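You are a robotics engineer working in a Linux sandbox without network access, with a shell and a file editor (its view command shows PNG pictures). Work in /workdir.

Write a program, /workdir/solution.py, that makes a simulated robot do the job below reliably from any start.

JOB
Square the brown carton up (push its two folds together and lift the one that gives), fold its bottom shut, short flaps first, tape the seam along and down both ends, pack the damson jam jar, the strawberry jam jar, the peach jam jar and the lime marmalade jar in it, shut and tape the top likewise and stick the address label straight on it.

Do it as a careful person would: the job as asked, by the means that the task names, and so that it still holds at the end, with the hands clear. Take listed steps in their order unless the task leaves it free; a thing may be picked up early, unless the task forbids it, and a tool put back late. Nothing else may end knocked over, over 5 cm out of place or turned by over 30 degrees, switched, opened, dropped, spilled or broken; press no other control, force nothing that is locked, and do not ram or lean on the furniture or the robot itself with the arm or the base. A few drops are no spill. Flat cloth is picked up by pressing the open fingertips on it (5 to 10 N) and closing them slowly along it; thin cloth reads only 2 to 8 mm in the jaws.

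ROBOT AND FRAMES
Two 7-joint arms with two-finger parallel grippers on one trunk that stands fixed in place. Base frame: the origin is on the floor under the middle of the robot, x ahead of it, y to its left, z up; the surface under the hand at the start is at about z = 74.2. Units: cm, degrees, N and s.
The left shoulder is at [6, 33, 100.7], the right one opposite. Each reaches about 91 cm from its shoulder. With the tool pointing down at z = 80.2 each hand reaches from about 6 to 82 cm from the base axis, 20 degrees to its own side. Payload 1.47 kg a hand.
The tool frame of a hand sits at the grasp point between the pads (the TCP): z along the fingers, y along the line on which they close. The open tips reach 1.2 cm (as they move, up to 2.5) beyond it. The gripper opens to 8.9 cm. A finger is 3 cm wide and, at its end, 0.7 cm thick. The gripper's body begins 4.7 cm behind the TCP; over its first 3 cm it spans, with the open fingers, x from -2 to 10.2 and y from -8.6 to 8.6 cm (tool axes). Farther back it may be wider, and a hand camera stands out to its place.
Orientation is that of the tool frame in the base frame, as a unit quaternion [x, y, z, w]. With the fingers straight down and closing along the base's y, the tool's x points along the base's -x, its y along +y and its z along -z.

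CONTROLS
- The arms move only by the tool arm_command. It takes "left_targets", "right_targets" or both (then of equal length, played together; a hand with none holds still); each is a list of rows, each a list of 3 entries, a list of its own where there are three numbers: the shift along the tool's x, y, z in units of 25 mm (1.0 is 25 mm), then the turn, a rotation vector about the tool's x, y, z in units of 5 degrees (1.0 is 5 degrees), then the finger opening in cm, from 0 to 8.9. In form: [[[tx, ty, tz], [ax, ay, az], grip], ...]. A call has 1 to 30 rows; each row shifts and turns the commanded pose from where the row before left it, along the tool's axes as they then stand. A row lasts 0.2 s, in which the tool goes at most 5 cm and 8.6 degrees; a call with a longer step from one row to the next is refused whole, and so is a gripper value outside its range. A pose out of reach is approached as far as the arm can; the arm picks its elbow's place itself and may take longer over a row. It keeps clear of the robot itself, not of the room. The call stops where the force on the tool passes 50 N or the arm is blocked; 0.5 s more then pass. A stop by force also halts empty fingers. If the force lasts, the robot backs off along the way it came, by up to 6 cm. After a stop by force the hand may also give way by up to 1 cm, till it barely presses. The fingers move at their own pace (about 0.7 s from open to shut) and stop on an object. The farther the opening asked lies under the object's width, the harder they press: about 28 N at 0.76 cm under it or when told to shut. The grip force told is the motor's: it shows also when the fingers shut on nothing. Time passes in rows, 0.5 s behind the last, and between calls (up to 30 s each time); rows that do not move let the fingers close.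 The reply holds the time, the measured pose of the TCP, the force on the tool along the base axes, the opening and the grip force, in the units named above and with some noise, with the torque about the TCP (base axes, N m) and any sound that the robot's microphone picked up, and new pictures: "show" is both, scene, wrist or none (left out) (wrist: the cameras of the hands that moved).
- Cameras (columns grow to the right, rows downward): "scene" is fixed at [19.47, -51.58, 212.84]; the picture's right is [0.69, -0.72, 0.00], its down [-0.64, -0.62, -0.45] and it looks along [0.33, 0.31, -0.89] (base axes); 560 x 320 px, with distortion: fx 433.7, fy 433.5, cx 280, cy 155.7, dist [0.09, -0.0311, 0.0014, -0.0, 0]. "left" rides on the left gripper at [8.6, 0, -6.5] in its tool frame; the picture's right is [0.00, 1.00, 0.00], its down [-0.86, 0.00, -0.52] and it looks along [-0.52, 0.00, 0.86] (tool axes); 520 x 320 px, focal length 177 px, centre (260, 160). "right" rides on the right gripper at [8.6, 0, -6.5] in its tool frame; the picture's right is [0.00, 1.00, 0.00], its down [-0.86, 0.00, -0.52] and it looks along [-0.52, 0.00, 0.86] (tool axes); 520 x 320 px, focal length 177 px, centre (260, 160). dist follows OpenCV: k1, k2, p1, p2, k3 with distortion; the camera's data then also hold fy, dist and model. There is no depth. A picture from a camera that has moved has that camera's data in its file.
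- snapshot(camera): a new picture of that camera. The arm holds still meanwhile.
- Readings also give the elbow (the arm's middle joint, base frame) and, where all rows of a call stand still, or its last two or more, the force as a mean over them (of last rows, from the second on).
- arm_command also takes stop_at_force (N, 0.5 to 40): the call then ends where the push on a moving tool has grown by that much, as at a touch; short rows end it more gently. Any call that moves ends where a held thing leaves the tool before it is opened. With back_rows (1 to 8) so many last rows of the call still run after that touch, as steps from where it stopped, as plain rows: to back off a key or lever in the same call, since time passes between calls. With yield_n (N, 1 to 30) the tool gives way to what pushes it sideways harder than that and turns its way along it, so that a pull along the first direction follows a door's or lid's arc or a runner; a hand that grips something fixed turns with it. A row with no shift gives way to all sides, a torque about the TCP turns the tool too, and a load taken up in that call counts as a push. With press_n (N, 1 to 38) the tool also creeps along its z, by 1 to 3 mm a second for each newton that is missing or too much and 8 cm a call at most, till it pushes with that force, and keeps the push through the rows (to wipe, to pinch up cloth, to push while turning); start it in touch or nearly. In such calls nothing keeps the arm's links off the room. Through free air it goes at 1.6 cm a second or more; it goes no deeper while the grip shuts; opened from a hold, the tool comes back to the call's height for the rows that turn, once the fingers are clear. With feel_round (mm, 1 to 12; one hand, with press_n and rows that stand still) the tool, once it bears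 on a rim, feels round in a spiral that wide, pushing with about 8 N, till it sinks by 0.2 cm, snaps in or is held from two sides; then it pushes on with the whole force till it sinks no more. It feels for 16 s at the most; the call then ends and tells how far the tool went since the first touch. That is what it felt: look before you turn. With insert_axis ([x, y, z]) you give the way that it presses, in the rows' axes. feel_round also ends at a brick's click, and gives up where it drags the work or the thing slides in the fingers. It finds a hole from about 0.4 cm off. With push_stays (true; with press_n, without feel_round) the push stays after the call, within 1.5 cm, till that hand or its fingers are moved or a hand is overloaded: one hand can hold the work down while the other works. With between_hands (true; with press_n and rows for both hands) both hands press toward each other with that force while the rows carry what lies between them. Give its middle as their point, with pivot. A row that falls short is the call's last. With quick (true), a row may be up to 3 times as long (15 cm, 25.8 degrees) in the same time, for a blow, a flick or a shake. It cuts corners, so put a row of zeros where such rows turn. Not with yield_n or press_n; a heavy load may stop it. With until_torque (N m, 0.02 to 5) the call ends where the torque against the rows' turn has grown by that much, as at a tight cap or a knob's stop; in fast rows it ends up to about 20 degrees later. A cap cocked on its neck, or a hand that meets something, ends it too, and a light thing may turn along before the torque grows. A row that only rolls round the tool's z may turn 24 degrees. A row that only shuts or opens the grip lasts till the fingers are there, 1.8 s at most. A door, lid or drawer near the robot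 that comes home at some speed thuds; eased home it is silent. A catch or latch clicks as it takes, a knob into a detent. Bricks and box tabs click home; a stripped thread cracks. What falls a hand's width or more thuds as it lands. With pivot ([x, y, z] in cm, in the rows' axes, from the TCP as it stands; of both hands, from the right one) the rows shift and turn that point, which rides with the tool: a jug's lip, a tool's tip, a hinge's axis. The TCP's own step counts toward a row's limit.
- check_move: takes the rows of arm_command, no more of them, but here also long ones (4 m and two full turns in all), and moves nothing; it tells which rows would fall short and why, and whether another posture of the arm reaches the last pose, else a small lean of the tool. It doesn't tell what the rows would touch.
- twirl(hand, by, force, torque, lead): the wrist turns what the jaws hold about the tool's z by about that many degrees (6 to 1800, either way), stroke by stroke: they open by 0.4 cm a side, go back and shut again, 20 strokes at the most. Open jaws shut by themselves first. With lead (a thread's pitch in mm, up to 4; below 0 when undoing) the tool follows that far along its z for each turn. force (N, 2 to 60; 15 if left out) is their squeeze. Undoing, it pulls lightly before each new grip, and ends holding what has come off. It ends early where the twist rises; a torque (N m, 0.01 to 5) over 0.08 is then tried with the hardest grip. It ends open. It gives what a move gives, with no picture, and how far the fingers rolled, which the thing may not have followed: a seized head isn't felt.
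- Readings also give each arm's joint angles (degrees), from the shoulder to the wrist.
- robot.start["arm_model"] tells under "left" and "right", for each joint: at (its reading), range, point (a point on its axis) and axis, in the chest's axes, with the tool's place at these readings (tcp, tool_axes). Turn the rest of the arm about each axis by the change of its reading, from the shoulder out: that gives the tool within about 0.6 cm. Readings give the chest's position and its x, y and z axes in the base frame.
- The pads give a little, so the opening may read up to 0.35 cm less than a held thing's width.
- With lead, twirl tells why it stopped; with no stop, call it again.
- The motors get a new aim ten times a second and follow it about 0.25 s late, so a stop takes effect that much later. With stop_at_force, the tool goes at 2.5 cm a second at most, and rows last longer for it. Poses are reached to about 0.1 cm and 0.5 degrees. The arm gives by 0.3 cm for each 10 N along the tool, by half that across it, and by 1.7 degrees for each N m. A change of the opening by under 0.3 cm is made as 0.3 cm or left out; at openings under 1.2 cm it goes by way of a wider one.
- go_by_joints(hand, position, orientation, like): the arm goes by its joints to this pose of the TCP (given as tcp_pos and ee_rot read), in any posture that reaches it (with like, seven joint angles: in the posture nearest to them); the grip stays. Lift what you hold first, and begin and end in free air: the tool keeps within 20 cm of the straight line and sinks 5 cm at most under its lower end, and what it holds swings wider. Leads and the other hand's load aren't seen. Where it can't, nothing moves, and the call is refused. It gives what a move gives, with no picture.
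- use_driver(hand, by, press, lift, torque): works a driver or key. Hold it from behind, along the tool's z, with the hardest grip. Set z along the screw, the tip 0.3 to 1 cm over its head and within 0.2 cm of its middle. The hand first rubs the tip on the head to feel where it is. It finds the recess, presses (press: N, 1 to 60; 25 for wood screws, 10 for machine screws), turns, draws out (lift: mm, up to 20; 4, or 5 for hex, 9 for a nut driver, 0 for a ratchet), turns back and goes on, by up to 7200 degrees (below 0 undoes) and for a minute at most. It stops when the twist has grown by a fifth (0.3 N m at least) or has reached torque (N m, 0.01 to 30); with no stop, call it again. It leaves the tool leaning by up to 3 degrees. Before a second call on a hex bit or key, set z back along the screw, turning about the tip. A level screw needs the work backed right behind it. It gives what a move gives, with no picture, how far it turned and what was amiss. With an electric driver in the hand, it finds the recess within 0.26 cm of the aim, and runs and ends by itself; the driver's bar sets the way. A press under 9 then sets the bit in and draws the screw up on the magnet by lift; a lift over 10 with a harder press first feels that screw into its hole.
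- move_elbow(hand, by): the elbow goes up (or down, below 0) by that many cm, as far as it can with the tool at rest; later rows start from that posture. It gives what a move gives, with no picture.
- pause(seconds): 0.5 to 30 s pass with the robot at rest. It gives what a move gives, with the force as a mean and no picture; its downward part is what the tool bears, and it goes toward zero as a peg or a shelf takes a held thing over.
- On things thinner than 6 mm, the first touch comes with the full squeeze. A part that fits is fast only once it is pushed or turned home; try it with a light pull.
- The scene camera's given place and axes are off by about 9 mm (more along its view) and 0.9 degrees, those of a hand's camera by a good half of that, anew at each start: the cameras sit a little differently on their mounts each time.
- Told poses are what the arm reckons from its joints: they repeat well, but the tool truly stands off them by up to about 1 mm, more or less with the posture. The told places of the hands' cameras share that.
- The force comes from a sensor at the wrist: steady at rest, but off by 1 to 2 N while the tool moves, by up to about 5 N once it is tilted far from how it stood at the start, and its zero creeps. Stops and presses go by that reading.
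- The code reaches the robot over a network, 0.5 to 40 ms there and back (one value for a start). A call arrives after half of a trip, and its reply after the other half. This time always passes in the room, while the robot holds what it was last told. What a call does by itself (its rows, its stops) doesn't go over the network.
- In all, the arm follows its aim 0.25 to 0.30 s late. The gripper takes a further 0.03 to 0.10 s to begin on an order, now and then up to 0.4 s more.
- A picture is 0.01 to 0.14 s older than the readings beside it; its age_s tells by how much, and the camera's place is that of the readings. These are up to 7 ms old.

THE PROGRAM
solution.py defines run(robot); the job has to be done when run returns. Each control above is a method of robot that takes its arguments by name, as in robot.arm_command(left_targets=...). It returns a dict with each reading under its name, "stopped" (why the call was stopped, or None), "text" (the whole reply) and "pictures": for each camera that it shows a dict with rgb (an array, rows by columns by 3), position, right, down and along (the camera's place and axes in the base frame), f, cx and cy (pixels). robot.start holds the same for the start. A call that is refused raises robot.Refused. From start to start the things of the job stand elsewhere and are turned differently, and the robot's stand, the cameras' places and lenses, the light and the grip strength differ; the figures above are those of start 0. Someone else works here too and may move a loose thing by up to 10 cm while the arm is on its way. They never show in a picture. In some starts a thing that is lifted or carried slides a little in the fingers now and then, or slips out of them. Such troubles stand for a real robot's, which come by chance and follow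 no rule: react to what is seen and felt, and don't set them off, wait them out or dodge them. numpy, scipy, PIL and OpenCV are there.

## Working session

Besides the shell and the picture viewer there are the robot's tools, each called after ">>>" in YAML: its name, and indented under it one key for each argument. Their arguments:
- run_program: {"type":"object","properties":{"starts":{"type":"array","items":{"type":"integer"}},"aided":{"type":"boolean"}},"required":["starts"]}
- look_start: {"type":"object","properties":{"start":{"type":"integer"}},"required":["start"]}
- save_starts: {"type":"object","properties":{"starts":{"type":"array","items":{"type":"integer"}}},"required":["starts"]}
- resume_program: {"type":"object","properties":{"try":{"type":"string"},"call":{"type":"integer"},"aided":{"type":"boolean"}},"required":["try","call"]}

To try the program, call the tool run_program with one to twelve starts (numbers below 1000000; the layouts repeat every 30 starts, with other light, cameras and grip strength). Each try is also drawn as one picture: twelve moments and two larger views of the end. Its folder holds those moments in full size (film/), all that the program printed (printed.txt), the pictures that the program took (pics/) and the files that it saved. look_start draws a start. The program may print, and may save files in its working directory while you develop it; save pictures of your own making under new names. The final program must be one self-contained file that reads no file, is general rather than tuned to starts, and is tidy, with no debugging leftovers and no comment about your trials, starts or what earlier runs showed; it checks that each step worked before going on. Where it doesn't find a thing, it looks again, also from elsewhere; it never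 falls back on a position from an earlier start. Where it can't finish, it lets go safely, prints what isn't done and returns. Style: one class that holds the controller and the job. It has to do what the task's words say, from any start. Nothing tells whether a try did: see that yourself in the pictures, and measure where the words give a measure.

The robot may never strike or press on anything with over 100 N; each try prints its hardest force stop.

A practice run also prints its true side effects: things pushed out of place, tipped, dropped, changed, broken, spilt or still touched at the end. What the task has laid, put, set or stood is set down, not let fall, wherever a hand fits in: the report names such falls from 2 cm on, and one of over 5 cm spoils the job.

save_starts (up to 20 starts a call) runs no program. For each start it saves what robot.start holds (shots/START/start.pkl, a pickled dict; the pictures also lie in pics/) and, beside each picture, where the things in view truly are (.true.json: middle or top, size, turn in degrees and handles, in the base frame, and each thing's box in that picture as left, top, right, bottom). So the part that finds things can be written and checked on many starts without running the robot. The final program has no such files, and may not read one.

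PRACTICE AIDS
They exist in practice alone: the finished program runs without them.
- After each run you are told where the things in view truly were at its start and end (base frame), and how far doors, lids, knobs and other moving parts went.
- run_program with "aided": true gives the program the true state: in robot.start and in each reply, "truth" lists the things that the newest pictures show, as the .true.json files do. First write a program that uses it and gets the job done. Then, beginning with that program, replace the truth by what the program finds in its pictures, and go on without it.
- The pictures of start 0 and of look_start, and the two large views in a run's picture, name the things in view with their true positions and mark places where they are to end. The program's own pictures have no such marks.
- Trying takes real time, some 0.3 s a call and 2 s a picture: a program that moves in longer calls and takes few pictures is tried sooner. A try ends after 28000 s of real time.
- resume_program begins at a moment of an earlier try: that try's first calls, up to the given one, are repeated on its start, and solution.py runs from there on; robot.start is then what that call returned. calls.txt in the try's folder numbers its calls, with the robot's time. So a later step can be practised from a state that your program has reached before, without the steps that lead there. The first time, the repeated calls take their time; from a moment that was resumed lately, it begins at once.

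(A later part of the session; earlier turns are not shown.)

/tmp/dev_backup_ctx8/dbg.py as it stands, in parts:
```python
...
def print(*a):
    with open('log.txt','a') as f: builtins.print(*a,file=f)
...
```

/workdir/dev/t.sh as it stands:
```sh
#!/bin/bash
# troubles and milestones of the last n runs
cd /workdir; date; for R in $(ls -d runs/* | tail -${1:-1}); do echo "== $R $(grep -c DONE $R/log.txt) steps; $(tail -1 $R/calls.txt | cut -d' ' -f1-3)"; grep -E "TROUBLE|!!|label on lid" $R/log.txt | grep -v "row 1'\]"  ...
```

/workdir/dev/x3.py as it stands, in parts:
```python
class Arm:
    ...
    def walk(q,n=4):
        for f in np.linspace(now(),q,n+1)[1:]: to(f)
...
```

>>> run_program:
  starts: [335,336,337,338,339,340,341,342,343,344,345,346]
  aided: true

```text
start 335: the program ran to its end; ended at 1149 s after 638 calls; force stops 0; side effects: none; picture: runs/113_start335/film.png
truly, at the start (base frame, cm): damson jam jar middle [48.6, 3.6, 77.1], turned 7.0 degrees; brown carton inside top [50.1, -20.8, 81.5], turned -109.0 degrees; strawberry jam jar middle [41.1, -1.0, 77.1], turned 173.0 degrees; peach jam jar middle [56.1, 2.2, 77.1], turned 96.0 degrees; lime marmalade jar middle [47.7, 16.9, 77.1], turned 26.0 degrees; address label middle [66.0, 3.0, 81.5], turned -90.0 degrees; brown carton back bottom flap middle [41.6, -32.7, 75.3], turned to 0.0 degrees (shut 90.0, open 0.0); brown carton front bottom flap middle [46.2, -19.5, 74.4], turned to 0.0 degrees (shut 90.0, open 0.0); brown carton left bottom flap middle [47.5, -16.8, 75.0], turned to 0.0 degrees (shut 90.0, open 0.0); brown carton back wall middle [49.3, -35.4, 75.3], turned to 178.0 degrees (shut 90.0, open 0.0); brown carton left wall middle [54.8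, -19.3, 75.0], turned to 2.0 degrees (shut 90.0, open 0.0); brown carton back top flap middle [56.9, -38.0, 75.3], turned to 0.0 degrees (shut 90.0, open 0.0); brown carton left top flap middle [62.2, -21.8, 75.0], turned to 0.0 degrees (shut 90.0, open 0.0); brown carton front top flap middle [61.5, -24.8, 74.4], turned to 0.0 degrees (shut 90.0, open 0.0); label feeder middle [68.6, 3.0, 77.7], turned -90.0 degrees
truly, at the end (base frame, cm): brown carton middle [63.4, -16.0, 78.9], turned -41.0 degrees; address label middle [58.9, -21.6, 83.7], turned -131.0 degrees; brown carton back top flap middle [56.6, -24.4, 83.5], turned to 90.0 degrees (shut 90.0, open 0.0); brown carton left top flap middle [53.9, -17.2, 83.1], turned to 89.7 degrees (shut 90.0, open 0.0); brown carton right top flap middle [63.8, -25.9, 83.1], turned to 89.7 degrees (shut 90.0, open 0.0); brown carton back wall middle [54.3, -27.1, 78.9], turned to 91.3 degrees (shut 90.0, open 0.0); brown carton front top flap middle [61.1, -18.7, 83.5], turned to 90.0 degrees (shut 90.0, open 0.0); brown carton left wall middle [51.1, -14.9, 78.9], turned to 88.7 degrees (shut 90.0, open 0.0)
truly, parts that move: brown carton back bottom flap turns from 90 (shut) to 0 (open) degrees: 0 at the start, 0 to 90.3 on the way, 90 at the end; brown carton front bottom flap turns from 90 (shut) to 0 (open) degrees: 0 at the start, -0.3 to 90.3 on the way, 90 at the end; brown carton left bottom flap turns from 90 (shut) to 0 (open) degrees: 0 at the start, 0 to 103 on the way, 89.7 at the end; brown carton back wall turns from 90 (shut) to 0 (open) degrees: 178 at the start, 45 to 178 on the way, 91.3 at the end; brown carton left wall turns from 90 (shut) to 0 (open) degrees: 2 at the start, 2 to 135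 on the way, 88.7 at the end; brown carton back top flap turns from 90 (shut) to 0 (open) degrees: 0 at the start, -61.4 to 90.3 on the way, 90 at the end; brown carton left top flap turns from 90 (shut) to 0 (open) degrees: 0 at the start, -3.2 to 90.6 on the way, 89.7 at the end; brown carton front top flap turns from 90 (shut) to 0 (open) degrees: 0 at the start, -63 to 90.3 on the way, 90 at the end

start 336: the program ran to its end; ended at 1138 s after 614 calls; force stops 0; side effects: none; picture: runs/113_start336/film.png
truly, at the start (base frame, cm): damson jam jar middle [49.4, 29.7, 77.1], turned -132.0 degrees; brown carton inside top [56.0, -6.0, 81.5], turned -90.0 degrees; strawberry jam jar middle [58.9, 31.1, 77.1], turned -117.0 degrees; peach jam jar middle [49.3, 10.7, 77.2], turned 39.0 degrees; lime marmalade jar middle [59.0, 13.5, 77.1], turned -90.0 degrees; address label middle [71.0, 18.0, 81.5], turned -90.0 degrees; brown carton left bottom flap middle [52.3, -3.0, 75.0], turned to 0.0 degrees (shut 90.0, open 0.0); brown carton front bottom flap middle [51.9, -6.0, 74.4], turned to 0.0 degrees (shut 90.0, open 0.0); brown carton back bottom flap middle [51.9, -20.0, 75.3], turned to 0.0 degrees (shut 90.0, open 0.0); brown carton left wall middle [60.0, -3.0, 75.0], turned to 2.0 degrees (shut 90.0, open 0.0); brown carton back wall middle [60.0, -20.0, 75.3], turned to 178.0 degrees (shut 90.0, open 0.0); brown carton left top flap middle [67.7, -3.0, 75.0], turned to 0.0 degrees (shut 90.0, open 0.0); brown carton front top flap middle [68.1, -6.0, 74.4], turned to 0.0 degrees (shut 90.0, open 0.0)
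truly, at the end (base frame, cm): brown carton middle [65.0, -11.1, 78.9], turned -37.0 degrees; address label middle [60.4, -16.8, 83.7], turned -127.0 degrees; brown carton back top flap middle [58.6, -19.8, 83.5], turned to 90.0 degrees (shut 90.0, open 0.0); brown carton back wall middle [56.5, -22.7, 78.9], turned to 90.9 degrees (shut 90.0, open 0.0); brown carton left top flap middle [55.5, -12.9, 83.1], turned to 89.7 degrees (shut 90.0, open 0.0); brown carton right top flap middle [66.0, -21.0, 83.1], turned to 89.7 degrees (shut 90.0, open 0.0); brown carton front top flap middle [62.9, -14.0, 83.5], turned to 90.0 degrees (shut 90.0, open 0.0); red tape gun middle [63.7, -42.9, 76.9], turned 5.0 degrees; brown carton left wall middle [52.6, -10.7, 78.9], turned to 89.1 degrees (shut 90.0, open 0.0)
truly, parts that move: brown carton left bottom flap turns from 90 (shut) to 0 (open) degrees: 0 at the start, 0 to 101 on the way, 89.7 at the end; brown carton front bottom flap turns from 90 (shut) to 0 (open) degrees: 0 at the start, -0.1 to 90.3 on the way, 90 at the end; brown carton back bottom flap turns from 90 (shut) to 0 (open) degrees: 0 at the start, 0 to 90.3 on the way, 90 at the end; brown carton left wall turns from 90 (shut) to 0 (open) degrees: 2 at the start, 2 to 135 on the way, 89.1 at the end; brown carton back wall turns from 90 (shut) to 0 (open) degrees: 178 at the start, 45 to 178 on the way, 90.9 at the end; brown carton left top flap turns from 90 (shut) to 0 (open) degrees: 0 at the start, -2.9 to 90 on the way, 89.7 at the end; brown carton front top flap turns from 90 (shut) to 0 (open) degrees: 0 at the start, -62.7 to 90.3 on the way, 90 at the end; brown carton back top flap turns from 90 (shut) to 0 (open) degrees: 0 at the start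, -61 to 90.3 on the way, 90 at the end

start 337: the program ran to its end; ended at 1120 s after 606 calls; force stops 0; side effects: none; picture: runs/113_start337/film.png
truly, at the start (base frame, cm): damson jam jar middle [64.0, 18.1, 77.1], turned -179.0 degrees; brown carton inside top [66.9, -14.3, 81.5], turned -107.0 degrees; strawberry jam jar middle [57.2, 6.8, 77.1], turned 48.0 degrees; peach jam jar middle [67.0, 11.0, 77.1], turned 84.0 degrees; lime marmalade jar middle [67.4, 3.1, 77.1], turned 130.0 degrees; address label middle [76.0, 8.0, 81.5], turned -90.0 degrees; brown carton back bottom flap middle [58.8, -26.4, 75.3], turned to 0.0 degrees (shut 90.0, open 0.0); brown carton back wall middle [66.6, -28.8, 75.3], turned to 178.0 degrees (shut 90.0, open 0.0); brown carton back top flap middle [74.4, -31.2, 75.3], turned to 0.0 degrees (shut 90.0, open 0.0); brown carton front bottom flap middle [62.9, -13.1, 74.4], turned to 0.0 degrees (shut 90.0, open 0.0); brown carton left bottom flap middle [64.2, -10.3, 75.0], turned to 0.0 degrees (shut 90.0, open 0.0); brown carton left wall middle [71.6, -12.6, 75.0], turned to 2.0 degrees (shut 90.0, open 0.0); brown carton front top flap middle [78.5, -17.8, 74.4], turned to 0.0 degrees (shut 90.0, open 0.0); brown carton left top flap middle [79.0, -14.8, 75.0], turned to 0.0 degrees (shut 90.0, open 0.0); red tape gun middle [68.5, -56.9, 76.9], turned 7.0 degrees
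truly, at the end (base frame, cm): brown carton middle [65.3, -14.8, 78.9], turned -40.0 degrees; address label middle [60.7, -20.3, 83.7], turned -131.0 degrees; brown carton back top flap middle [58.4, -23.2, 83.5], turned to 90.0 degrees (shut 90.0, open 0.0); brown carton back wall middle [56.1, -25.9, 78.9], turned to 90.7 degrees (shut 90.0, open 0.0); brown carton left top flap middle [55.7, -16.0, 83.1], turned to 89.7 degrees (shut 90.0, open 0.0); brown carton front top flap middle [63.0, -17.6, 83.5], turned to 90.0 degrees (shut 90.0, open 0.0); brown carton left wall middle [52.9, -13.8, 78.9], turned to 89.3 degrees (shut 90.0, open 0.0)
truly, parts that move: brown carton back bottom flap turns from 90 (shut) to 0 (open) degrees: 0 at the start, 0 to 90.3 on the way, 90 at the end; brown carton back wall turns from 90 (shut) to 0 (open) degrees: 178 at the start, 45 to 178 on the way, 90.7 at the end; brown carton back top flap turns from 90 (shut) to 0 (open) degrees: 0 at the start, -60.5 to 90.3 on the way, 90 at the end; brown carton front bottom flap turns from 90 (shut) to 0 (open) degrees: 0 at the start, 0 to 90.3 on the way, 90 at the end; brown carton left bottom flap turns from 90 (shut) to 0 (open) degrees: 0 at the start, 0 to 100.6 on the way, 89.7 at the end; brown carton left wall turns from 90 (shut) to 0 (open) degrees: 2 at the start, 2 to 135 on the way, 89.3 at the end; brown carton front top flap turns from 90 (shut) to 0 (open) degrees: 0 at the start, -62.3 to 90.3 on the way, 90 at the end; brown carton left top flap turns from 90 (shut) to 0 (open) degrees: 0 at the start, -3.8 to 90 on the way, 89.7 at the end

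start 338: the program ran to its end; ended at 1184 s after 657 calls; force stops 0; side effects: none; picture: runs/113_start338/film.png
truly, at the start (base frame, cm): brown carton middle [59.7, -20.6, 74.4], turned -71.0 degrees; damson jam jar middle [48.3, 15.8, 77.1], turned 20.0 degrees; brown carton inside top [55.9, -21.9, 81.5], turned -71.0 degrees; strawberry jam jar middle [52.7, 3.6, 77.1], turned 143.0 degrees; peach jam jar middle [73.2, 13.3, 77.1], turned -105.0 degrees; lime marmalade jar middle [58.5, 16.5, 77.1], turned 144.0 degrees; address label middle [69.2, 2.4, 81.5], turned -89.0 degrees; brown carton left bottom flap middle [51.4, -20.3, 75.0], turned to 0.0 degrees (shut 90.0, open 0.0); brown carton front bottom flap middle [52.0, -23.2, 74.4], turned to 0.0 degrees (shut 90.0, open 0.0); brown carton left wall middle [58.7, -17.7, 75.0], turned to 2.0 degrees (shut 90.0, open 0.0); brown carton back bottom flap middle [56.5, -36.5, 75.3], turned to 0.0 degrees (shut 90.0, open 0.0); brown carton right bottom flap middle [57.9, -39.2, 74.6], turned to -0.0 degrees (shut 90.0, open 0.0); brown carton left top flap middle [66.0, -15.2, 75.0], turned to 0.0 degrees (shut 90.0, open 0.0); brown carton back wall middle [64.2, -33.8, 75.3], turned to 178.0 degrees (shut 90.0, open 0.0); brown carton front top flap middle [67.4, -17.9, 74.4], turned to 0.0 degrees (shut 90.0, open 0.0); brown carton right wall middle [65.2, -36.7, 74.6], turned to 2.0 degrees (shut 90.0, open 0.0)
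truly, at the end (base frame, cm): brown carton middle [65.2, -14.7, 78.9], turned -41.0 degrees; address label middle [60.5, -20.4, 83.7], turned -130.0 degrees; brown carton back top flap middle [58.4, -23.2, 83.5], turned to 90.0 degrees (shut 90.0, open 0.0); brown carton back wall middle [56.1, -25.9, 78.9], turned to 91.5 degrees (shut 90.0, open 0.0); brown carton left top flap middle [55.6, -15.9, 83.1], turned to 89.7 degrees (shut 90.0, open 0.0); brown carton right top flap middle [65.6, -24.7, 83.1], turned to 89.7 degrees (shut 90.0, open 0.0); brown carton front top flap middle [62.8, -17.5, 83.5], turned to 90.0 degrees (shut 90.0, open 0.0); brown carton left wall middle [52.9, -13.7, 78.9], turned to 88.5 degrees (shut 90.0, open 0.0); brown carton right wall middle [68.4, -26.9, 78.9], turned to 88.5 degrees (shut 90.0, open 0.0)
truly, parts that move: brown carton left bottom flap turns from 90 (shut) to 0 (open) degrees: 0 at the start, 0 to 102.3 on the way, 89.7 at the end; brown carton front bottom flap turns from 90 (shut) to 0 (open) degrees: 0 at the start, -0.2 to 90.3 on the way, 90 at the end; brown carton left wall turns from 90 (shut) to 0 (open) degrees: 2 at the start, 2 to 135 on the way, 88.5 at the end; brown carton back bottom flap turns from 90 (shut) to 0 (open) degrees: 0 at the start, -0.2 to 90.3 on the way, 90 at the end; brown carton right bottom flap turns from 90 (shut) to 0 (open) degrees: -0 at the start, -0 to 107.7 on the way, 89.7 at the end; brown carton left top flap turns from 90 (shut) to 0 (open) degrees: 0 at the start, -2.2 to 90 on the way, 89.7 at the end; brown carton back wall turns from 90 (shut) to 0 (open) degrees: 178 at the start, 45 to 178 on the way, 91.5 at the end; brown carton front top flap turns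 from 90 (shut) to 0 (open) degrees: 0 at the start, -62.6 to 90.3 on the way, 90 at the end

start 339: the program ran to its end; ended at 1069 s after 561 calls; force stops 0; side effects: none; picture: runs/113_start339/film.png
truly, at the start (base frame, cm): damson jam jar middle [48.5, 8.6, 77.1], turned -107.0 degrees; brown carton inside top [61.7, -24.7, 81.5], turned -92.0 degrees; strawberry jam jar middle [53.1, -3.3, 77.1], turned 172.0 degrees; peach jam jar middle [57.6, 11.0, 77.1], turned 164.0 degrees; lime marmalade jar middle [62.4, 0.1, 77.1], turned -134.0 degrees; address label middle [71.0, -2.0, 81.5], turned -90.0 degrees; brown carton left bottom flap middle [58.0, -21.6, 75.0], turned to 0.0 degrees (shut 90.0, open 0.0); brown carton front bottom flap middle [57.6, -24.6, 74.4], turned to 0.0 degrees (shut 90.0, open 0.0); brown carton back bottom flap middle [57.1, -38.6, 75.3], turned to 0.0 degrees (shut 90.0, open 0.0); brown carton left wall middle [65.8, -21.8, 75.0], turned to 2.0 degrees (shut 90.0, open 0.0); brown carton back wall middle [65.3, -38.8, 75.3], turned to 178.0 degrees (shut 90.0, open 0.0); brown carton left top flap middle [73.5, -22.0, 75.0], turned to 0.0 degrees (shut 90.0, open 0.0); brown carton front top flap middle [73.8, -25.1, 74.4], turned to 0.0 degrees (shut 90.0, open 0.0)
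truly, at the end (base frame, cm): brown carton middle [65.2, -20.2, 78.9], turned -47.0 degrees; address label middle [59.9, -25.1, 83.7], turned -137.0 degrees; brown carton back top flap middle [57.6, -27.8, 83.5], turned to 90.0 degrees (shut 90.0, open 0.0); brown carton left top flap middle [55.6, -20.3, 83.1], turned to 89.7 degrees (shut 90.0, open 0.0); brown carton right top flap middle [64.6, -30.1, 83.1], turned to 89.7 degrees (shut 90.0, open 0.0); brown carton back wall middle [55.0, -30.2, 78.9], turned to 91.3 degrees (shut 90.0, open 0.0); brown carton front top flap middle [62.6, -22.6, 83.5], turned to 90.0 degrees (shut 90.0, open 0.0); brown carton left wall middle [53.1, -17.8, 78.9], turned to 88.7 degrees (shut 90.0, open 0.0); brown carton right wall middle [67.1, -32.6, 78.9], turned to 88.7 degrees (shut 90.0, open 0.0)
truly, parts that move: brown carton left bottom flap turns from 90 (shut) to 0 (open) degrees: 0 at the start, 0 to 103.3 on the way, 89.7 at the end; brown carton front bottom flap turns from 90 (shut) to 0 (open) degrees: 0 at the start, 0 to 90.3 on the way, 90 at the end; brown carton back bottom flap turns from 90 (shut) to 0 (open) degrees: 0 at the start, 0 to 90.3 on the way, 90 at the end; brown carton left wall turns from 90 (shut) to 0 (open) degrees: 2 at the start, 2 to 135 on the way, 88.7 at the end; brown carton back wall turns from 90 (shut) to 0 (open) degrees: 178 at the start, 45 to 178 on the way, 91.3 at the end; brown carton left top flap turns from 90 (shut) to 0 (open) degrees: 0 at the start, -3.2 to 90 on the way, 89.7 at the end; brown carton front top flap turns from 90 (shut) to 0 (open) degrees: 0 at the start, -62.6 to 90.3 on the way, 90 at the end; brown carton back top flap turns from 90 (shut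) to 0 (open) degrees: 0 at the start, -60.4 to 90.3 on the way, 90 at the end

start 340: the program ran to its end; ended at 1132 s after 607 calls; force stops 0; side effects: none; picture: runs/113_start340/film.png
truly, at the start (base frame, cm): brown carton middle [66.4, -3.6, 74.4], turned -79.0 degrees; damson jam jar middle [54.2, 20.0, 77.1], turned -176.0 degrees; brown carton inside top [62.5, -4.3, 81.5], turned -79.0 degrees; strawberry jam jar middle [63.7, 22.5, 77.1], turned 74.0 degrees; peach jam jar middle [63.7, 14.3, 77.1], turned -64.0 degrees; lime marmalade jar middle [71.6, 29.2, 77.1], turned -92.0 degrees; address label middle [74.9, 17.6, 81.5], turned -87.0 degrees; brown carton left bottom flap middle [58.3, -2.0, 75.0], turned to 0.0 degrees (shut 90.0, open 0.0); brown carton front bottom flap middle [58.4, -5.1, 74.4], turned to 0.0 degrees (shut 90.0, open 0.0); brown carton back bottom flap middle [61.0, -18.8, 75.3], turned to 0.0 degrees (shut 90.0, open 0.0); brown carton left wall middle [65.9, -0.6, 75.0], turned to 2.0 degrees (shut 90.0, open 0.0); brown carton right bottom flap middle [61.9, -21.7, 74.6], turned to -0.0 degrees (shut 90.0, open 0.0); brown carton back wall middle [69.0, -17.3, 75.3], turned to 178.0 degrees (shut 90.0, open 0.0); brown carton right wall middle [69.6, -20.3, 74.6], turned to 2.0 degrees (shut 90.0, open 0.0); brown carton left top flap middle [73.5, 0.8, 75.0], turned to 0.0 degrees (shut 90.0, open 0.0); brown carton front top flap middle [74.4, -2.1, 74.4], turned to 0.0 degrees (shut 90.0, open 0.0)
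truly, at the end (base frame, cm): brown carton middle [64.8, -11.0, 78.9], turned -37.0 degrees; address label middle [60.2, -16.6, 83.7], turned -127.0 degrees; brown carton back top flap middle [58.4, -19.7, 83.5], turned to 90.0 degrees (shut 90.0, open 0.0); brown carton back wall middle [56.3, -22.5, 78.9], turned to 90.8 degrees (shut 90.0, open 0.0); brown carton right top flap middle [65.8, -20.8, 83.1], turned to 89.7 degrees (shut 90.0, open 0.0); brown carton left top flap middle [55.3, -12.7, 83.1], turned to 89.7 degrees (shut 90.0, open 0.0); brown carton front top flap middle [62.7, -13.8, 83.5], turned to 90.0 degrees (shut 90.0, open 0.0); brown carton right wall middle [68.7, -22.9, 78.9], turned to 89.2 degrees (shut 90.0, open 0.0); brown carton left wall middle [52.4, -10.6, 78.9], turned to 89.2 degrees (shut 90.0, open 0.0)
truly, parts that move: brown carton left bottom flap turns from 90 (shut) to 0 (open) degrees: 0 at the start, 0 to 101.2 on the way, 89.7 at the end; brown carton front bottom flap turns from 90 (shut) to 0 (open) degrees: 0 at the start, -0.3 to 90.3 on the way, 90 at the end; brown carton back bottom flap turns from 90 (shut) to 0 (open) degrees: 0 at the start, -1.4 to 90.3 on the way, 90 at the end; brown carton left wall turns from 90 (shut) to 0 (open) degrees: 2 at the start, 2 to 135 on the way, 89.2 at the end; brown carton right bottom flap turns from 90 (shut) to 0 (open) degrees: -0 at the start, -0 to 109.2 on the way, 89.7 at the end; brown carton back wall turns from 90 (shut) to 0 (open) degrees: 178 at the start, 45 to 178 on the way, 90.8 at the end; brown carton right wall turns from 90 (shut) to 0 (open) degrees: 2 at the start, 2 to 135 on the way, 89.2 at the end; brown carton left top flap turns from 90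 (shut) to 0 (open) degrees: 0 at the start, -4.1 to 90 on the way, 89.7 at the end

start 341: the program ran to its end; ended at 1091 s after 586 calls; force stops 0; side effects: none; picture: runs/113_start341/film.png
truly, at the start (base frame, cm): damson jam jar middle [58.6, -0.4, 77.1], turned 26.0 degrees; brown carton inside top [65.5, -24.9, 81.5], turned -77.0 degrees; strawberry jam jar middle [60.3, 17.1, 77.1], turned 13.0 degrees; peach jam jar middle [71.0, 18.0, 77.1], turned -95.0 degrees; lime marmalade jar middle [58.6, 8.1, 77.1], turned 110.0 degrees; address label middle [71.2, 2.6, 81.5], turned -87.0 degrees; brown carton left bottom flap middle [61.1, -22.8, 75.0], turned to 0.0 degrees (shut 90.0, open 0.0); brown carton front bottom flap middle [61.4, -25.9, 74.4], turned to 0.0 degrees (shut 90.0, open 0.0); brown carton left wall middle [68.6, -21.1, 75.0], turned to 2.0 degrees (shut 90.0, open 0.0); brown carton back bottom flap middle [64.6, -39.5, 75.3], turned to 0.0 degrees (shut 90.0, open 0.0)
truly, at the end (base frame, cm): brown carton middle [68.5, -15.7, 78.9], turned -42.0 degrees; address label middle [63.3, -20.7, 83.7], turned -132.0 degrees; brown carton back top flap middle [61.3, -23.8, 83.5], turned to 90.0 degrees (shut 90.0, open 0.0); brown carton back wall middle [58.8, -26.4, 78.9], turned to 90.4 degrees (shut 90.0, open 0.0); brown carton left top flap middle [58.8, -16.6, 83.1], turned to 89.7 degrees (shut 90.0, open 0.0); brown carton right top flap middle [68.5, -25.6, 83.1], turned to 89.7 degrees (shut 90.0, open 0.0); brown carton front top flap middle [66.1, -18.4, 83.5], turned to 90.0 degrees (shut 90.0, open 0.0); brown carton left wall middle [56.2, -14.2, 78.9], turned to 89.6 degrees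 (shut 90.0, open 0.0)
truly, parts that move: brown carton left bottom flap turns from 90 (shut) to 0 (open) degrees: 0 at the start, 0 to 101.8 on the way, 89.7 at the end; brown carton front bottom flap turns from 90 (shut) to 0 (open) degrees: 0 at the start, -0.2 to 90.3 on the way, 90 at the end; brown carton left wall turns from 90 (shut) to 0 (open) degrees: 2 at the start, 2 to 135 on the way, 89.6 at the end; brown carton back bottom flap turns from 90 (shut) to 0 (open) degrees: 0 at the start, 0 to 90.3 on the way, 90 at the end; brown carton left top flap turns from 90 (shut) to 0 (open) degrees: 0 at the start, -3 to 90 on the way, 89.7 at the end; brown carton front top flap turns from 90 (shut) to 0 (open) degrees: 0 at the start, -62.9 to 90.3 on the way, 90 at the end; brown carton back wall turns from 90 (shut) to 0 (open) degrees: 178 at the start, 45 to 178 on the way, 90.4 at the end; brown carton back top flap turns from 90 (shut) to 0 (open) degrees: 0 at the start, -60.8 to 90.3 on the way, 90 at the end

start 342: the program ran to its end; ended at 1124 s after 606 calls; force stops 0; side effects: none; picture: runs/113_start342/film.png
truly, at the start (base frame, cm): brown carton middle [60.9, -15.5, 74.4], turned -66.0 degrees; damson jam jar middle [54.4, 24.7, 77.1], turned -80.0 degrees; brown carton inside top [57.3, -17.1, 81.5], turned -66.0 degrees; strawberry jam jar middle [55.7, 6.3, 77.1], turned 39.0 degrees; peach jam jar middle [66.1, 25.8, 77.1], turned 80.0 degrees; lime marmalade jar middle [58.2, 15.3, 77.1], turned -108.0 degrees; address label middle [74.0, 12.6, 81.5], turned -83.0 degrees; brown carton left bottom flap middle [52.6, -15.9, 75.0], turned to 0.0 degrees (shut 90.0, open 0.0); brown carton front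 bottom flap middle [53.5, -18.8, 74.4], turned to 0.0 degrees (shut 90.0, open 0.0); brown carton left wall middle [59.7, -12.7, 75.0], turned to 2.0 degrees (shut 90.0, open 0.0); brown carton back bottom flap middle [59.2, -31.5, 75.3], turned to 0.0 degrees (shut 90.0, open 0.0); brown carton left top flap middle [66.7, -9.5, 75.0], turned to 0.0 degrees (shut 90.0, open 0.0); brown carton back wall middle [66.6, -28.2, 75.3], turned to 178.0 degrees (shut 90.0, open 0.0); brown carton front top flap middle [68.3, -12.1, 74.4], turned to 0.0 degrees (shut 90.0, open 0.0); brown carton back top flap middle [74.0, -24.9, 75.3], turned to 0.0 degrees (shut 90.0, open 0.0); label feeder middle [76.6, 12.9, 77.7], turned -83.0 degrees
truly, at the end (base frame, cm): brown carton middle [64.6, -12.1, 78.9], turned -39.0 degrees; address label middle [59.9, -17.7, 83.7], turned -129.0 degrees; brown carton back top flap middle [58.0, -20.7, 83.5], turned to 90.0 degrees (shut 90.0, open 0.0); brown carton back wall middle [55.8, -23.5, 78.9], turned to 91.0 degrees (shut 90.0, open 0.0); brown carton right top flap middle [65.3, -22.0, 83.1], turned to 89.7 degrees (shut 90.0, open 0.0); brown carton left top flap middle [55.1, -13.6, 83.1], turned to 89.7 degrees (shut 90.0, open 0.0); brown carton front top flap middle [62.4, -14.9, 83.5], turned to 90.0 degrees (shut 90.0, open 0.0); brown carton left wall middle [52.3, -11.4, 78.9], turned to 89.0 degrees (shut 90.0, open 0.0)
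truly, parts that move: brown carton left bottom flap turns from 90 (shut) to 0 (open) degrees: 0 at the start, 0 to 103.1 on the way, 89.7 at the end; brown carton front bottom flap turns from 90 (shut) to 0 (open) degrees: 0 at the start, -0.1 to 90.3 on the way, 90 at the end; brown carton left wall turns from 90 (shut) to 0 (open) degrees: 2 at the start, 2 to 135 on the way, 89 at the end; brown carton back bottom flap turns from 90 (shut) to 0 (open) degrees: 0 at the start, -1.3 to 90.3 on the way, 90 at the end; brown carton left top flap turns from 90 (shut) to 0 (open) degrees: 0 at the start, -2.7 to 90 on the way, 89.7 at the end; brown carton back wall turns from 90 (shut) to 0 (open) degrees: 178 at the start, 45 to 178 on the way, 91 at the end; brown carton front top flap turns from 90 (shut) to 0 (open) degrees: 0 at the start, -62.5 to 90.3 on the way, 90 at the end; brown carton back top flap turns from 90 (shut) to 0 (open) degrees: 0 at the start, -61.3 to 90.3 on the way, 90 at the end

start 343: the program ran to its end; ended at 1166 s after 636 calls; force stops 0; side effects: none; picture: runs/113_start343/film.png
truly, at the start (base frame, cm): damson jam jar middle [61.7, 13.0, 77.1], turned 1.0 degrees; brown carton inside top [65.8, -18.0, 81.5], turned -103.0 degrees; strawberry jam jar middle [60.1, 1.7, 77.1], turned -1.0 degrees; peach jam jar middle [82.0, 19.8, 77.1], turned -85.0 degrees; lime marmalade jar middle [69.1, 6.0, 77.1], turned -88.0 degrees; address label middle [79.7, 7.4, 81.5], turned -88.0 degrees; brown carton back bottom flap middle [58.7, -30.7, 75.3], turned to 0.0 degrees (shut 90.0, open 0.0); brown carton front bottom flap middle [61.7, -17.0, 74.4], turned to 0.0 degrees (shut 90.0, open 0.0); brown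 carton right bottom flap middle [58.4, -33.7, 74.6], turned to -0.0 degrees (shut 90.0, open 0.0); brown carton left bottom flap middle [62.8, -14.2, 75.0], turned to 0.0 degrees (shut 90.0, open 0.0); brown carton back wall middle [66.6, -32.5, 75.3], turned to 178.0 degrees (shut 90.0, open 0.0); brown carton left wall middle [70.3, -15.9, 75.0], turned to 2.0 degrees (shut 90.0, open 0.0)
truly, at the end (base frame, cm): brown carton middle [68.3, -16.0, 78.9], turned -43.0 degrees; address label middle [63.2, -21.3, 83.7], turned -132.0 degrees; brown carton back top flap middle [61.1, -24.1, 83.5], turned to 90.0 degrees (shut 90.0, open 0.0); brown carton back wall middle [58.7, -26.7, 78.9], turned to 90.6 degrees (shut 90.0, open 0.0); brown carton left top flap middle [58.6, -16.9, 83.1], turned to 89.7 degrees (shut 90.0, open 0.0); brown carton right top flap middle [68.3, -25.9, 83.1], turned to 89.7 degrees (shut 90.0, open 0.0); brown carton front top flap middle [65.9, -18.7, 83.5], turned to 90.0 degrees (shut 90.0, open 0.0); brown carton left wall middle [56.0, -14.5, 78.9], turned to 89.4 degrees (shut 90.0, open 0.0)
truly, parts that move: brown carton back bottom flap turns from 90 (shut) to 0 (open) degrees: 0 at the start, 0 to 90.3 on the way, 90 at the end; brown carton front bottom flap turns from 90 (shut) to 0 (open) degrees: 0 at the start, -0.1 to 90.3 on the way, 90 at the end; brown carton right bottom flap turns from 90 (shut) to 0 (open) degrees: -0 at the start, -0 to 103.4 on the way, 89.7 at the end; brown carton left bottom flap turns from 90 (shut) to 0 (open) degrees: 0 at the start, 0 to 101.5 on the way, 89.7 at the end; brown carton back wall turns from 90 (shut) to 0 (open) degrees: 178 at the start, 45 to 178 on the way,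 90.6 at the end; brown carton left wall turns from 90 (shut) to 0 (open) degrees: 2 at the start, 2 to 135 on the way, 89.4 at the end; brown carton left top flap turns from 90 (shut) to 0 (open) degrees: 0 at the start, -2.6 to 90 on the way, 89.7 at the end; brown carton front top flap turns from 90 (shut) to 0 (open) degrees: 0 at the start, -62.9 to 90.3 on the way, 90 at the end

start 344: the program ran to its end; ended at 1111 s after 602 calls; force stops 0; side effects: none; picture: runs/113_start344/film.png
truly, at the start (base frame, cm): brown carton middle [50.9, -15.9, 74.4], turned -62.0 degrees; damson jam jar middle [49.4, 19.8, 77.1], turned 87.0 degrees; brown carton inside top [47.4, -17.7, 81.5], turned -62.0 degrees; strawberry jam jar middle [58.0, 26.3, 77.1], turned 88.0 degrees; peach jam jar middle [46.0, 11.2, 77.1], turned -12.0 degrees; lime marmalade jar middle [54.8, 11.4, 77.1], turned -114.0 degrees; address label middle [66.0, 13.0, 81.5], turned -90.0 degrees; brown carton left bottom flap middle [42.6, -16.9, 75.0], turned to 0.0 degrees (shut 90.0, open 0.0); brown carton front bottom flap middle [43.7, -19.7, 74.4], turned to 0.0 degrees (shut 90.0, open 0.0); brown carton left wall middle [49.5, -13.2, 75.0], turned to 2.0 degrees (shut 90.0, open 0.0); brown carton left top flap middle [56.3, -9.6, 75.0], turned to 0.0 degrees (shut 90.0, open 0.0); brown carton back bottom flap middle [50.3, -32.1, 75.3], turned to 0.0 degrees (shut 90.0, open 0.0); brown carton front top flap middle [58.1, -12.1, 74.4], turned to 0.0 degrees (shut 90.0, open 0.0); brown carton back wall middle [57.5, -28.2, 75.3], turned to 178.0 degrees (shut 90.0, open 0.0); brown carton back top flap middle [64.7, -24.4, 75.3], turned to 0.0 degrees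 (shut 90.0, open 0.0); label feeder middle [68.6, 13.0, 77.7], turned -90.0 degrees
truly, at the end (base frame, cm): brown carton middle [64.0, -9.9, 78.9], turned -35.0 degrees; address label middle [59.6, -15.8, 83.7], turned -125.0 degrees; brown carton back top flap middle [57.9, -18.9, 83.5], turned to 90.0 degrees (shut 90.0, open 0.0); brown carton back wall middle [55.9, -21.8, 78.9], turned to 91.1 degrees (shut 90.0, open 0.0); brown carton right top flap middle [65.3, -19.7, 83.1], turned to 89.7 degrees (shut 90.0, open 0.0); brown carton left top flap middle [54.6, -12.0, 83.1], turned to 89.7 degrees (shut 90.0, open 0.0); brown carton front top flap middle [61.9, -12.8, 83.5], turned to 90.0 degrees (shut 90.0, open 0.0); red tape gun middle [57.8, -50.7, 76.9], turned -1.0 degrees; brown carton left wall middle [51.6, -10.0, 78.9], turned to 88.9 degrees (shut 90.0, open 0.0)
truly, parts that move: brown carton left bottom flap turns from 90 (shut) to 0 (open) degrees: 0 at the start, 0 to 104.4 on the way, 89.7 at the end; brown carton front bottom flap turns from 90 (shut) to 0 (open) degrees: 0 at the start, -0.4 to 90.3 on the way, 90 at the end; brown carton left wall turns from 90 (shut) to 0 (open) degrees: 2 at the start, 2 to 135 on the way, 88.9 at the end; brown carton left top flap turns from 90 (shut) to 0 (open) degrees: 0 at the start, -2 to 91.3 on the way, 89.7 at the end; brown carton back bottom flap turns from 90 (shut) to 0 (open) degrees: 0 at the start, -0.5 to 90.3 on the way, 90 at the end; brown carton front top flap turns from 90 (shut) to 0 (open) degrees: 0 at the start, -62.5 to 90.3 on the way, 90 at the end; brown carton back wall turns from 90 (shut) to 0 (open) degrees: 178 at the start, 45 to 178 on the way, 91.1 at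 the end; brown carton back top flap turns from 90 (shut) to 0 (open) degrees: 0 at the start, -60.7 to 90.3 on the way, 90 at the end

start 345: the program ran to its end; ended at 1087 s after 576 calls; force stops 0; side effects: none; picture: runs/113_start345/film.png
truly, at the start (base frame, cm): brown carton middle [63.9, -28.6, 74.4], turned -107.0 degrees; damson jam jar middle [63.6, 12.1, 77.1], turned 109.0 degrees; brown carton inside top [60.1, -27.4, 81.5], turned -107.0 degrees; strawberry jam jar middle [51.0, 5.3, 77.1], turned -60.0 degrees; peach jam jar middle [51.8, -3.2, 77.1], turned 100.0 degrees; lime marmalade jar middle [60.0, 0.5, 77.1], turned 9.0 degrees; address label middle [73.8, -1.8, 81.5], turned -82.0 degrees; brown carton front bottom flap middle [56.2, -26.2, 74.4], turned to 0.0 degrees (shut 90.0, open 0.0); brown carton left bottom flap middle [57.4, -23.4, 75.0], turned to 0.0 degrees (shut 90.0, open 0.0); brown carton back bottom flap middle [52.0, -39.5, 75.3], turned to 0.0 degrees (shut 90.0, open 0.0); brown carton left wall middle [64.8, -25.7, 75.0], turned to 2.0 degrees (shut 90.0, open 0.0); brown carton back wall middle [59.7, -42.0, 75.3], turned to 178.0 degrees (shut 90.0, open 0.0); label feeder middle [76.4, -1.4, 77.7], turned -82.0 degrees
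truly, at the end (base frame, cm): brown carton middle [65.9, -20.8, 78.9], turned -46.0 degrees; address label middle [60.5, -25.8, 83.7], turned -136.0 degrees; brown carton back top flap middle [58.3, -28.4, 83.5], turned to 90.0 degrees (shut 90.0, open 0.0); brown carton left top flap middle [56.3, -21.0, 83.1], turned to 89.7 degrees (shut 90.0, open 0.0); brown carton back wall middle [55.7, -30.9, 78.9], turned to 90.7 degrees (shut 90.0, open 0.0); brown carton right top flap middle [65.4, -30.6, 83.1], turned to 89.7 degrees (shut 90.0, open 0.0); brown carton front top flap middle [63.4, -23.3, 83.5], turned to 90.0 degrees (shut 90.0, open 0.0); brown carton left wall middle [53.8, -18.5, 78.9], turned to 89.3 degrees (shut 90.0, open 0.0)
truly, parts that move: brown carton front bottom flap turns from 90 (shut) to 0 (open) degrees: 0 at the start, 0 to 90.3 on the way, 90 at the end; brown carton left bottom flap turns from 90 (shut) to 0 (open) degrees: 0 at the start, 0 to 101.8 on the way, 89.7 at the end; brown carton back bottom flap turns from 90 (shut) to 0 (open) degrees: 0 at the start, 0 to 90.3 on the way, 90 at the end; brown carton left wall turns from 90 (shut) to 0 (open) degrees: 2 at the start, 2 to 135 on the way, 89.3 at the end; brown carton back wall turns from 90 (shut) to 0 (open) degrees: 178 at the start, 45 to 178 on the way, 90.7 at the end; brown carton left top flap turns from 90 (shut) to 0 (open) degrees: 0 at the start, -2.6 to 90 on the way, 89.7 at the end; brown carton front top flap turns from 90 (shut) to 0 (open) degrees: 0 at the start, -62.7 to 90.3 on the way, 90 at the end; brown carton back top flap turns from 90 (shut) to 0 (open) degrees: 0 at the start, -60.9 to 90.3 on the way, 90 at the end

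start 346: the program ran to its end; ended at 1095 s after 596 calls; force stops 0; side effects: none; picture: runs/113_start346/film.png
truly, at the start (base frame, cm): brown carton middle [61.6, -20.1, 74.4], turned -90.0 degrees; damson jam jar middle [53.1, 16.0, 77.1], turned -105.0 degrees; brown carton inside top [57.6, -20.1, 81.5], turned -90.0 degrees; strawberry jam jar middle [52.6, 4.3, 77.1], turned 130.0 degrees; peach jam jar middle [65.0, 18.1, 77.1], turned 14.0 degrees; lime marmalade jar middle [63.2, 5.2, 77.1], turned 116.0 degrees; address label middle [75.2, 8.2, 81.5], turned -85.0 degrees; brown carton back wall middle [61.5, -34.1, 75.3], turned to 178.0 degrees (shut 90.0, open 0.0); brown carton back bottom flap middle [53.3, -34.0, 75.3], turned to 0.0 degrees (shut 90.0, open 0.0); brown carton back top flap middle [69.6, -34.1, 75.3], turned to 0.0 degrees (shut 90.0, open 0.0); brown carton front bottom flap middle [53.4, -20.0, 74.4], turned to 0.0 degrees (shut 90.0, open 0.0); brown carton left bottom flap middle [53.8, -17.0, 75.0], turned to 0.0 degrees (shut 90.0, open 0.0); brown carton left wall middle [61.6, -17.1, 75.0], turned to 2.0 degrees (shut 90.0, open 0.0); brown carton front top flap middle [69.7, -20.1, 74.4], turned to 0.0 degrees (shut 90.0, open 0.0); brown carton left top flap middle [69.3, -17.1, 75.0], turned to 0.0 degrees (shut 90.0, open 0.0); red tape gun middle [68.4, -58.3, 76.9], turned 5.0 degrees
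truly, at the end (base frame, cm): brown carton middle [65.7, -14.8, 78.9], turned -41.0 degrees; address label middle [60.7, -20.2, 83.7], turned -130.0 degrees; brown carton back top flap middle [58.8, -23.0, 83.5], turned to 90.0 degrees (shut 90.0, open 0.0); brown carton back wall middle [56.4, -25.7, 78.9], turned to 90.6 degrees (shut 90.0, open 0.0); brown carton left top flap middle [56.1, -15.9, 83.1], turned to 89.7 degrees (shut 90.0, open 0.0); brown carton right top flap middle [66.1, -24.6, 83.1], turned to 89.7 degrees (shut 90.0, open 0.0); brown carton front top flap middle [63.4, -17.5, 83.5], turned to 90.0 degrees (shut 90.0, open 0.0); brown carton left wall middle [53.3, -13.6, 78.9], turned to 89.4 degrees (shut 90.0, open 0.0)
truly, parts that move: brown carton back wall turns from 90 (shut) to 0 (open) degrees: 178 at the start, 45 to 178 on the way, 90.6 at the end; brown carton back bottom flap turns from 90 (shut) to 0 (open) degrees: 0 at the start, 0 to 90.3 on the way, 90 at the end; brown carton back top flap turns from 90 (shut) to 0 (open) degrees: 0 at the start, -60.6 to 90.3 on the way, 90 at the end; brown carton front bottom flap turns from 90 (shut) to 0 (open) degrees: 0 at the start, 0 to 90.3 on the way, 90 at the end; brown carton left bottom flap turns from 90 (shut) to 0 (open) degrees: 0 at the start, 0 to 101.2 on the way, 89.7 at the end; brown carton left wall turns from 90 (shut) to 0 (open) degrees: 2 at the start, 2 to 135 on the way, 89.4 at the end; brown carton front top flap turns from 90 (shut) to 0 (open) degrees: 0 at the start, -62.7 to 90.3 on the way, 90 at the end; brown carton left top flap turns from 90 (shut) to 0 (open) degrees: 0 at the start, -3.8 to 90 on the way, 89.7 at the end
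```

```bash
cd /workdir; cp dev/final_112.py solution.py; dev/t.sh 12 130 8 | grep -v "go_by_joints the robot refused"
```

```text
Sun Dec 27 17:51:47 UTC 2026
== runs/113_start335 13 steps; 638 1149.0 s
142 TROUBLE the tape gun hangs askew in the fingers
392 TROUBLE the fingers missed the lime marmalade jar
472 TROUBLE the tape gun hangs askew in the fingers
633 label on lid [ 0.08 -0.  ] -0.35
== runs/113_start336 13 steps; 614 1138.0 s
310 TROUBLE the fingers missed the damson jam jar
609 label on lid [-0.29 -0.16] 0.19
== runs/113_start337 13 steps; 606 1120.5 s
321 TROUBLE the fingers missed the strawberry jam jar
601 label on lid [ 0.06 -0.01] -0.31
== runs/113_start338 13 steps; 656 1183.6 s
138 TROUBLE the tape gun hangs askew in the fingers
  !! 360 stopped in row 4 (right hand): the held thing left the tool [] [[-7, -29, 1, 119, 0, 90, -6], [6, 20, 31, 118, -23, 23, 1
360 TROUBLE the strawberry jam jar slipped out of the fingers
377 TROUBLE the fingers missed the strawberry jam jar
652 label on lid [-0.06 -0.11] -0.33
== runs/113_start339 13 steps; 558 1069.3 s
556 label on lid [-0.21 -0.06] -0.96
  (+2 alike)
== runs/113_start340 13 steps; 607 1132.0 s
602 label on lid [-0.3  -0.19] -0.31
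== runs/113_start341 13 steps; 586 1091.1 s
581 label on lid [-0.44  0.08] -0.36
== runs/113_start342 13 steps; 606 1124.1 s
601 label on lid [-0.26 -0.09] 0.09
== runs/113_start343 13 steps; 636 1166.1 s
336 TROUBLE the fingers missed the strawberry jam jar
  !! 543 stopped in row 28 (right hand): the held thing left the tool [] [[-7, -29, 1, 118, 0, 90, -6], [-29, 26, 10, 80, 0, 63, -
543 TROUBLE the tape gun slipped out of the fingers
631 label on lid [-0.13 -0.12] -0.72
== runs/113_start344 13 steps; 599 1110.7 s
  !! 118 stopped in row 10 (right hand): the held thing left the tool [] [[40, 29, 19, 116, 58, -48, -76], [-8, 19, 27, 102, -10, 
597 label on lid [-0.33 -0.17] -0.33
  (+2 alike)
== runs/113_start345 13 steps; 576 1087.5 s
  !! 455  ['left hand : row 13 (row 13: the arm is stretched; short by 2.8 cm and 0.0 degrees)'] [[14, 93, 121, 34, 98, -55, -146]
571 label on lid [-0.2  -0.23] 0.31
== runs/113_start346 13 steps; 596 1094.8 s
  !! 155  ['left hand : row 14 (row 14: the arm is stretched; short by 0.9 cm and 0.0 degrees)'] [[13, 80, 91, 27, 129, -49, -146]
591 label on lid [-0.17 -0.18] 0.97
```

```bash
cd /workdir; cmp solution.py dev/final_112.py && echo same; grep -nE "mark|peek|truth|pickle|open\(|print\(|TODO|start [0-9]|trial|debug" solution.py; python3 -m pyflakes solution.py 2>&1 | head; python3 - <<'E'
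import ast,re
src=open('/workdir/solution.py').read(); t=ast.parse(src)
names=[n.name for n in ast.walk(t) if isinstance(n,(ast.FunctionDef,ast.ClassDef))]
for n in t.body:
    if isinstance(n,ast.Assign):
        names+=[x.id for tg in n.targets for x in ast.walk(tg) if isinstance(x,ast.Name)]
print('unused:',[n for n in set(names) if len(re.findall(r'\b'+n+r'\b',src))<2])
E
tail -25 solution.py
```

```text
same
1719:            print(f'Stopped because {trouble}. Not done: {", ".join(step[0] for step in steps)}.')
1724:                print(f'The hands may not be clear, because {trouble}.')
python3.13: No module named pyflakes
unused: ['run', '__init__']
            self.rise(hand, 99)
            self.move(**{hand: [self.raised(hand, self.taken_at[:2], 99), moved(self.taken_at[:2], 4.5 * Z)]})
            self.set_jar_down(hand, self.taken_at, -Z)
        if self.label_in_hand:
            self.rise('left', 99)
            self.move(left=[self.on_feeder(*place) for place in ((4, 14, 0), (0, 0.7, 0), (0, 0.7, 3), (5, 1, 3))])
            self.label_in_hand = False

    def do_job(self):
        steps = self.steps()
        try:
            while steps:
                self.attempt(*steps[0][1:])
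                steps.pop(0)
        except Trouble as trouble:
            print(f'Stopped because {trouble}. Not done: {", ".join(step[0] for step in steps)}.')
        for step in (self.put_down, lambda: self.withdraw(['left']), lambda: self.withdraw(['right'])):
            try:
                self.attempt(step, tries=2)
            except Trouble as trouble:
                print(f'The hands may not be clear, because {trouble}.')


def run(robot):
    CartonPacker(robot).do_job()
```

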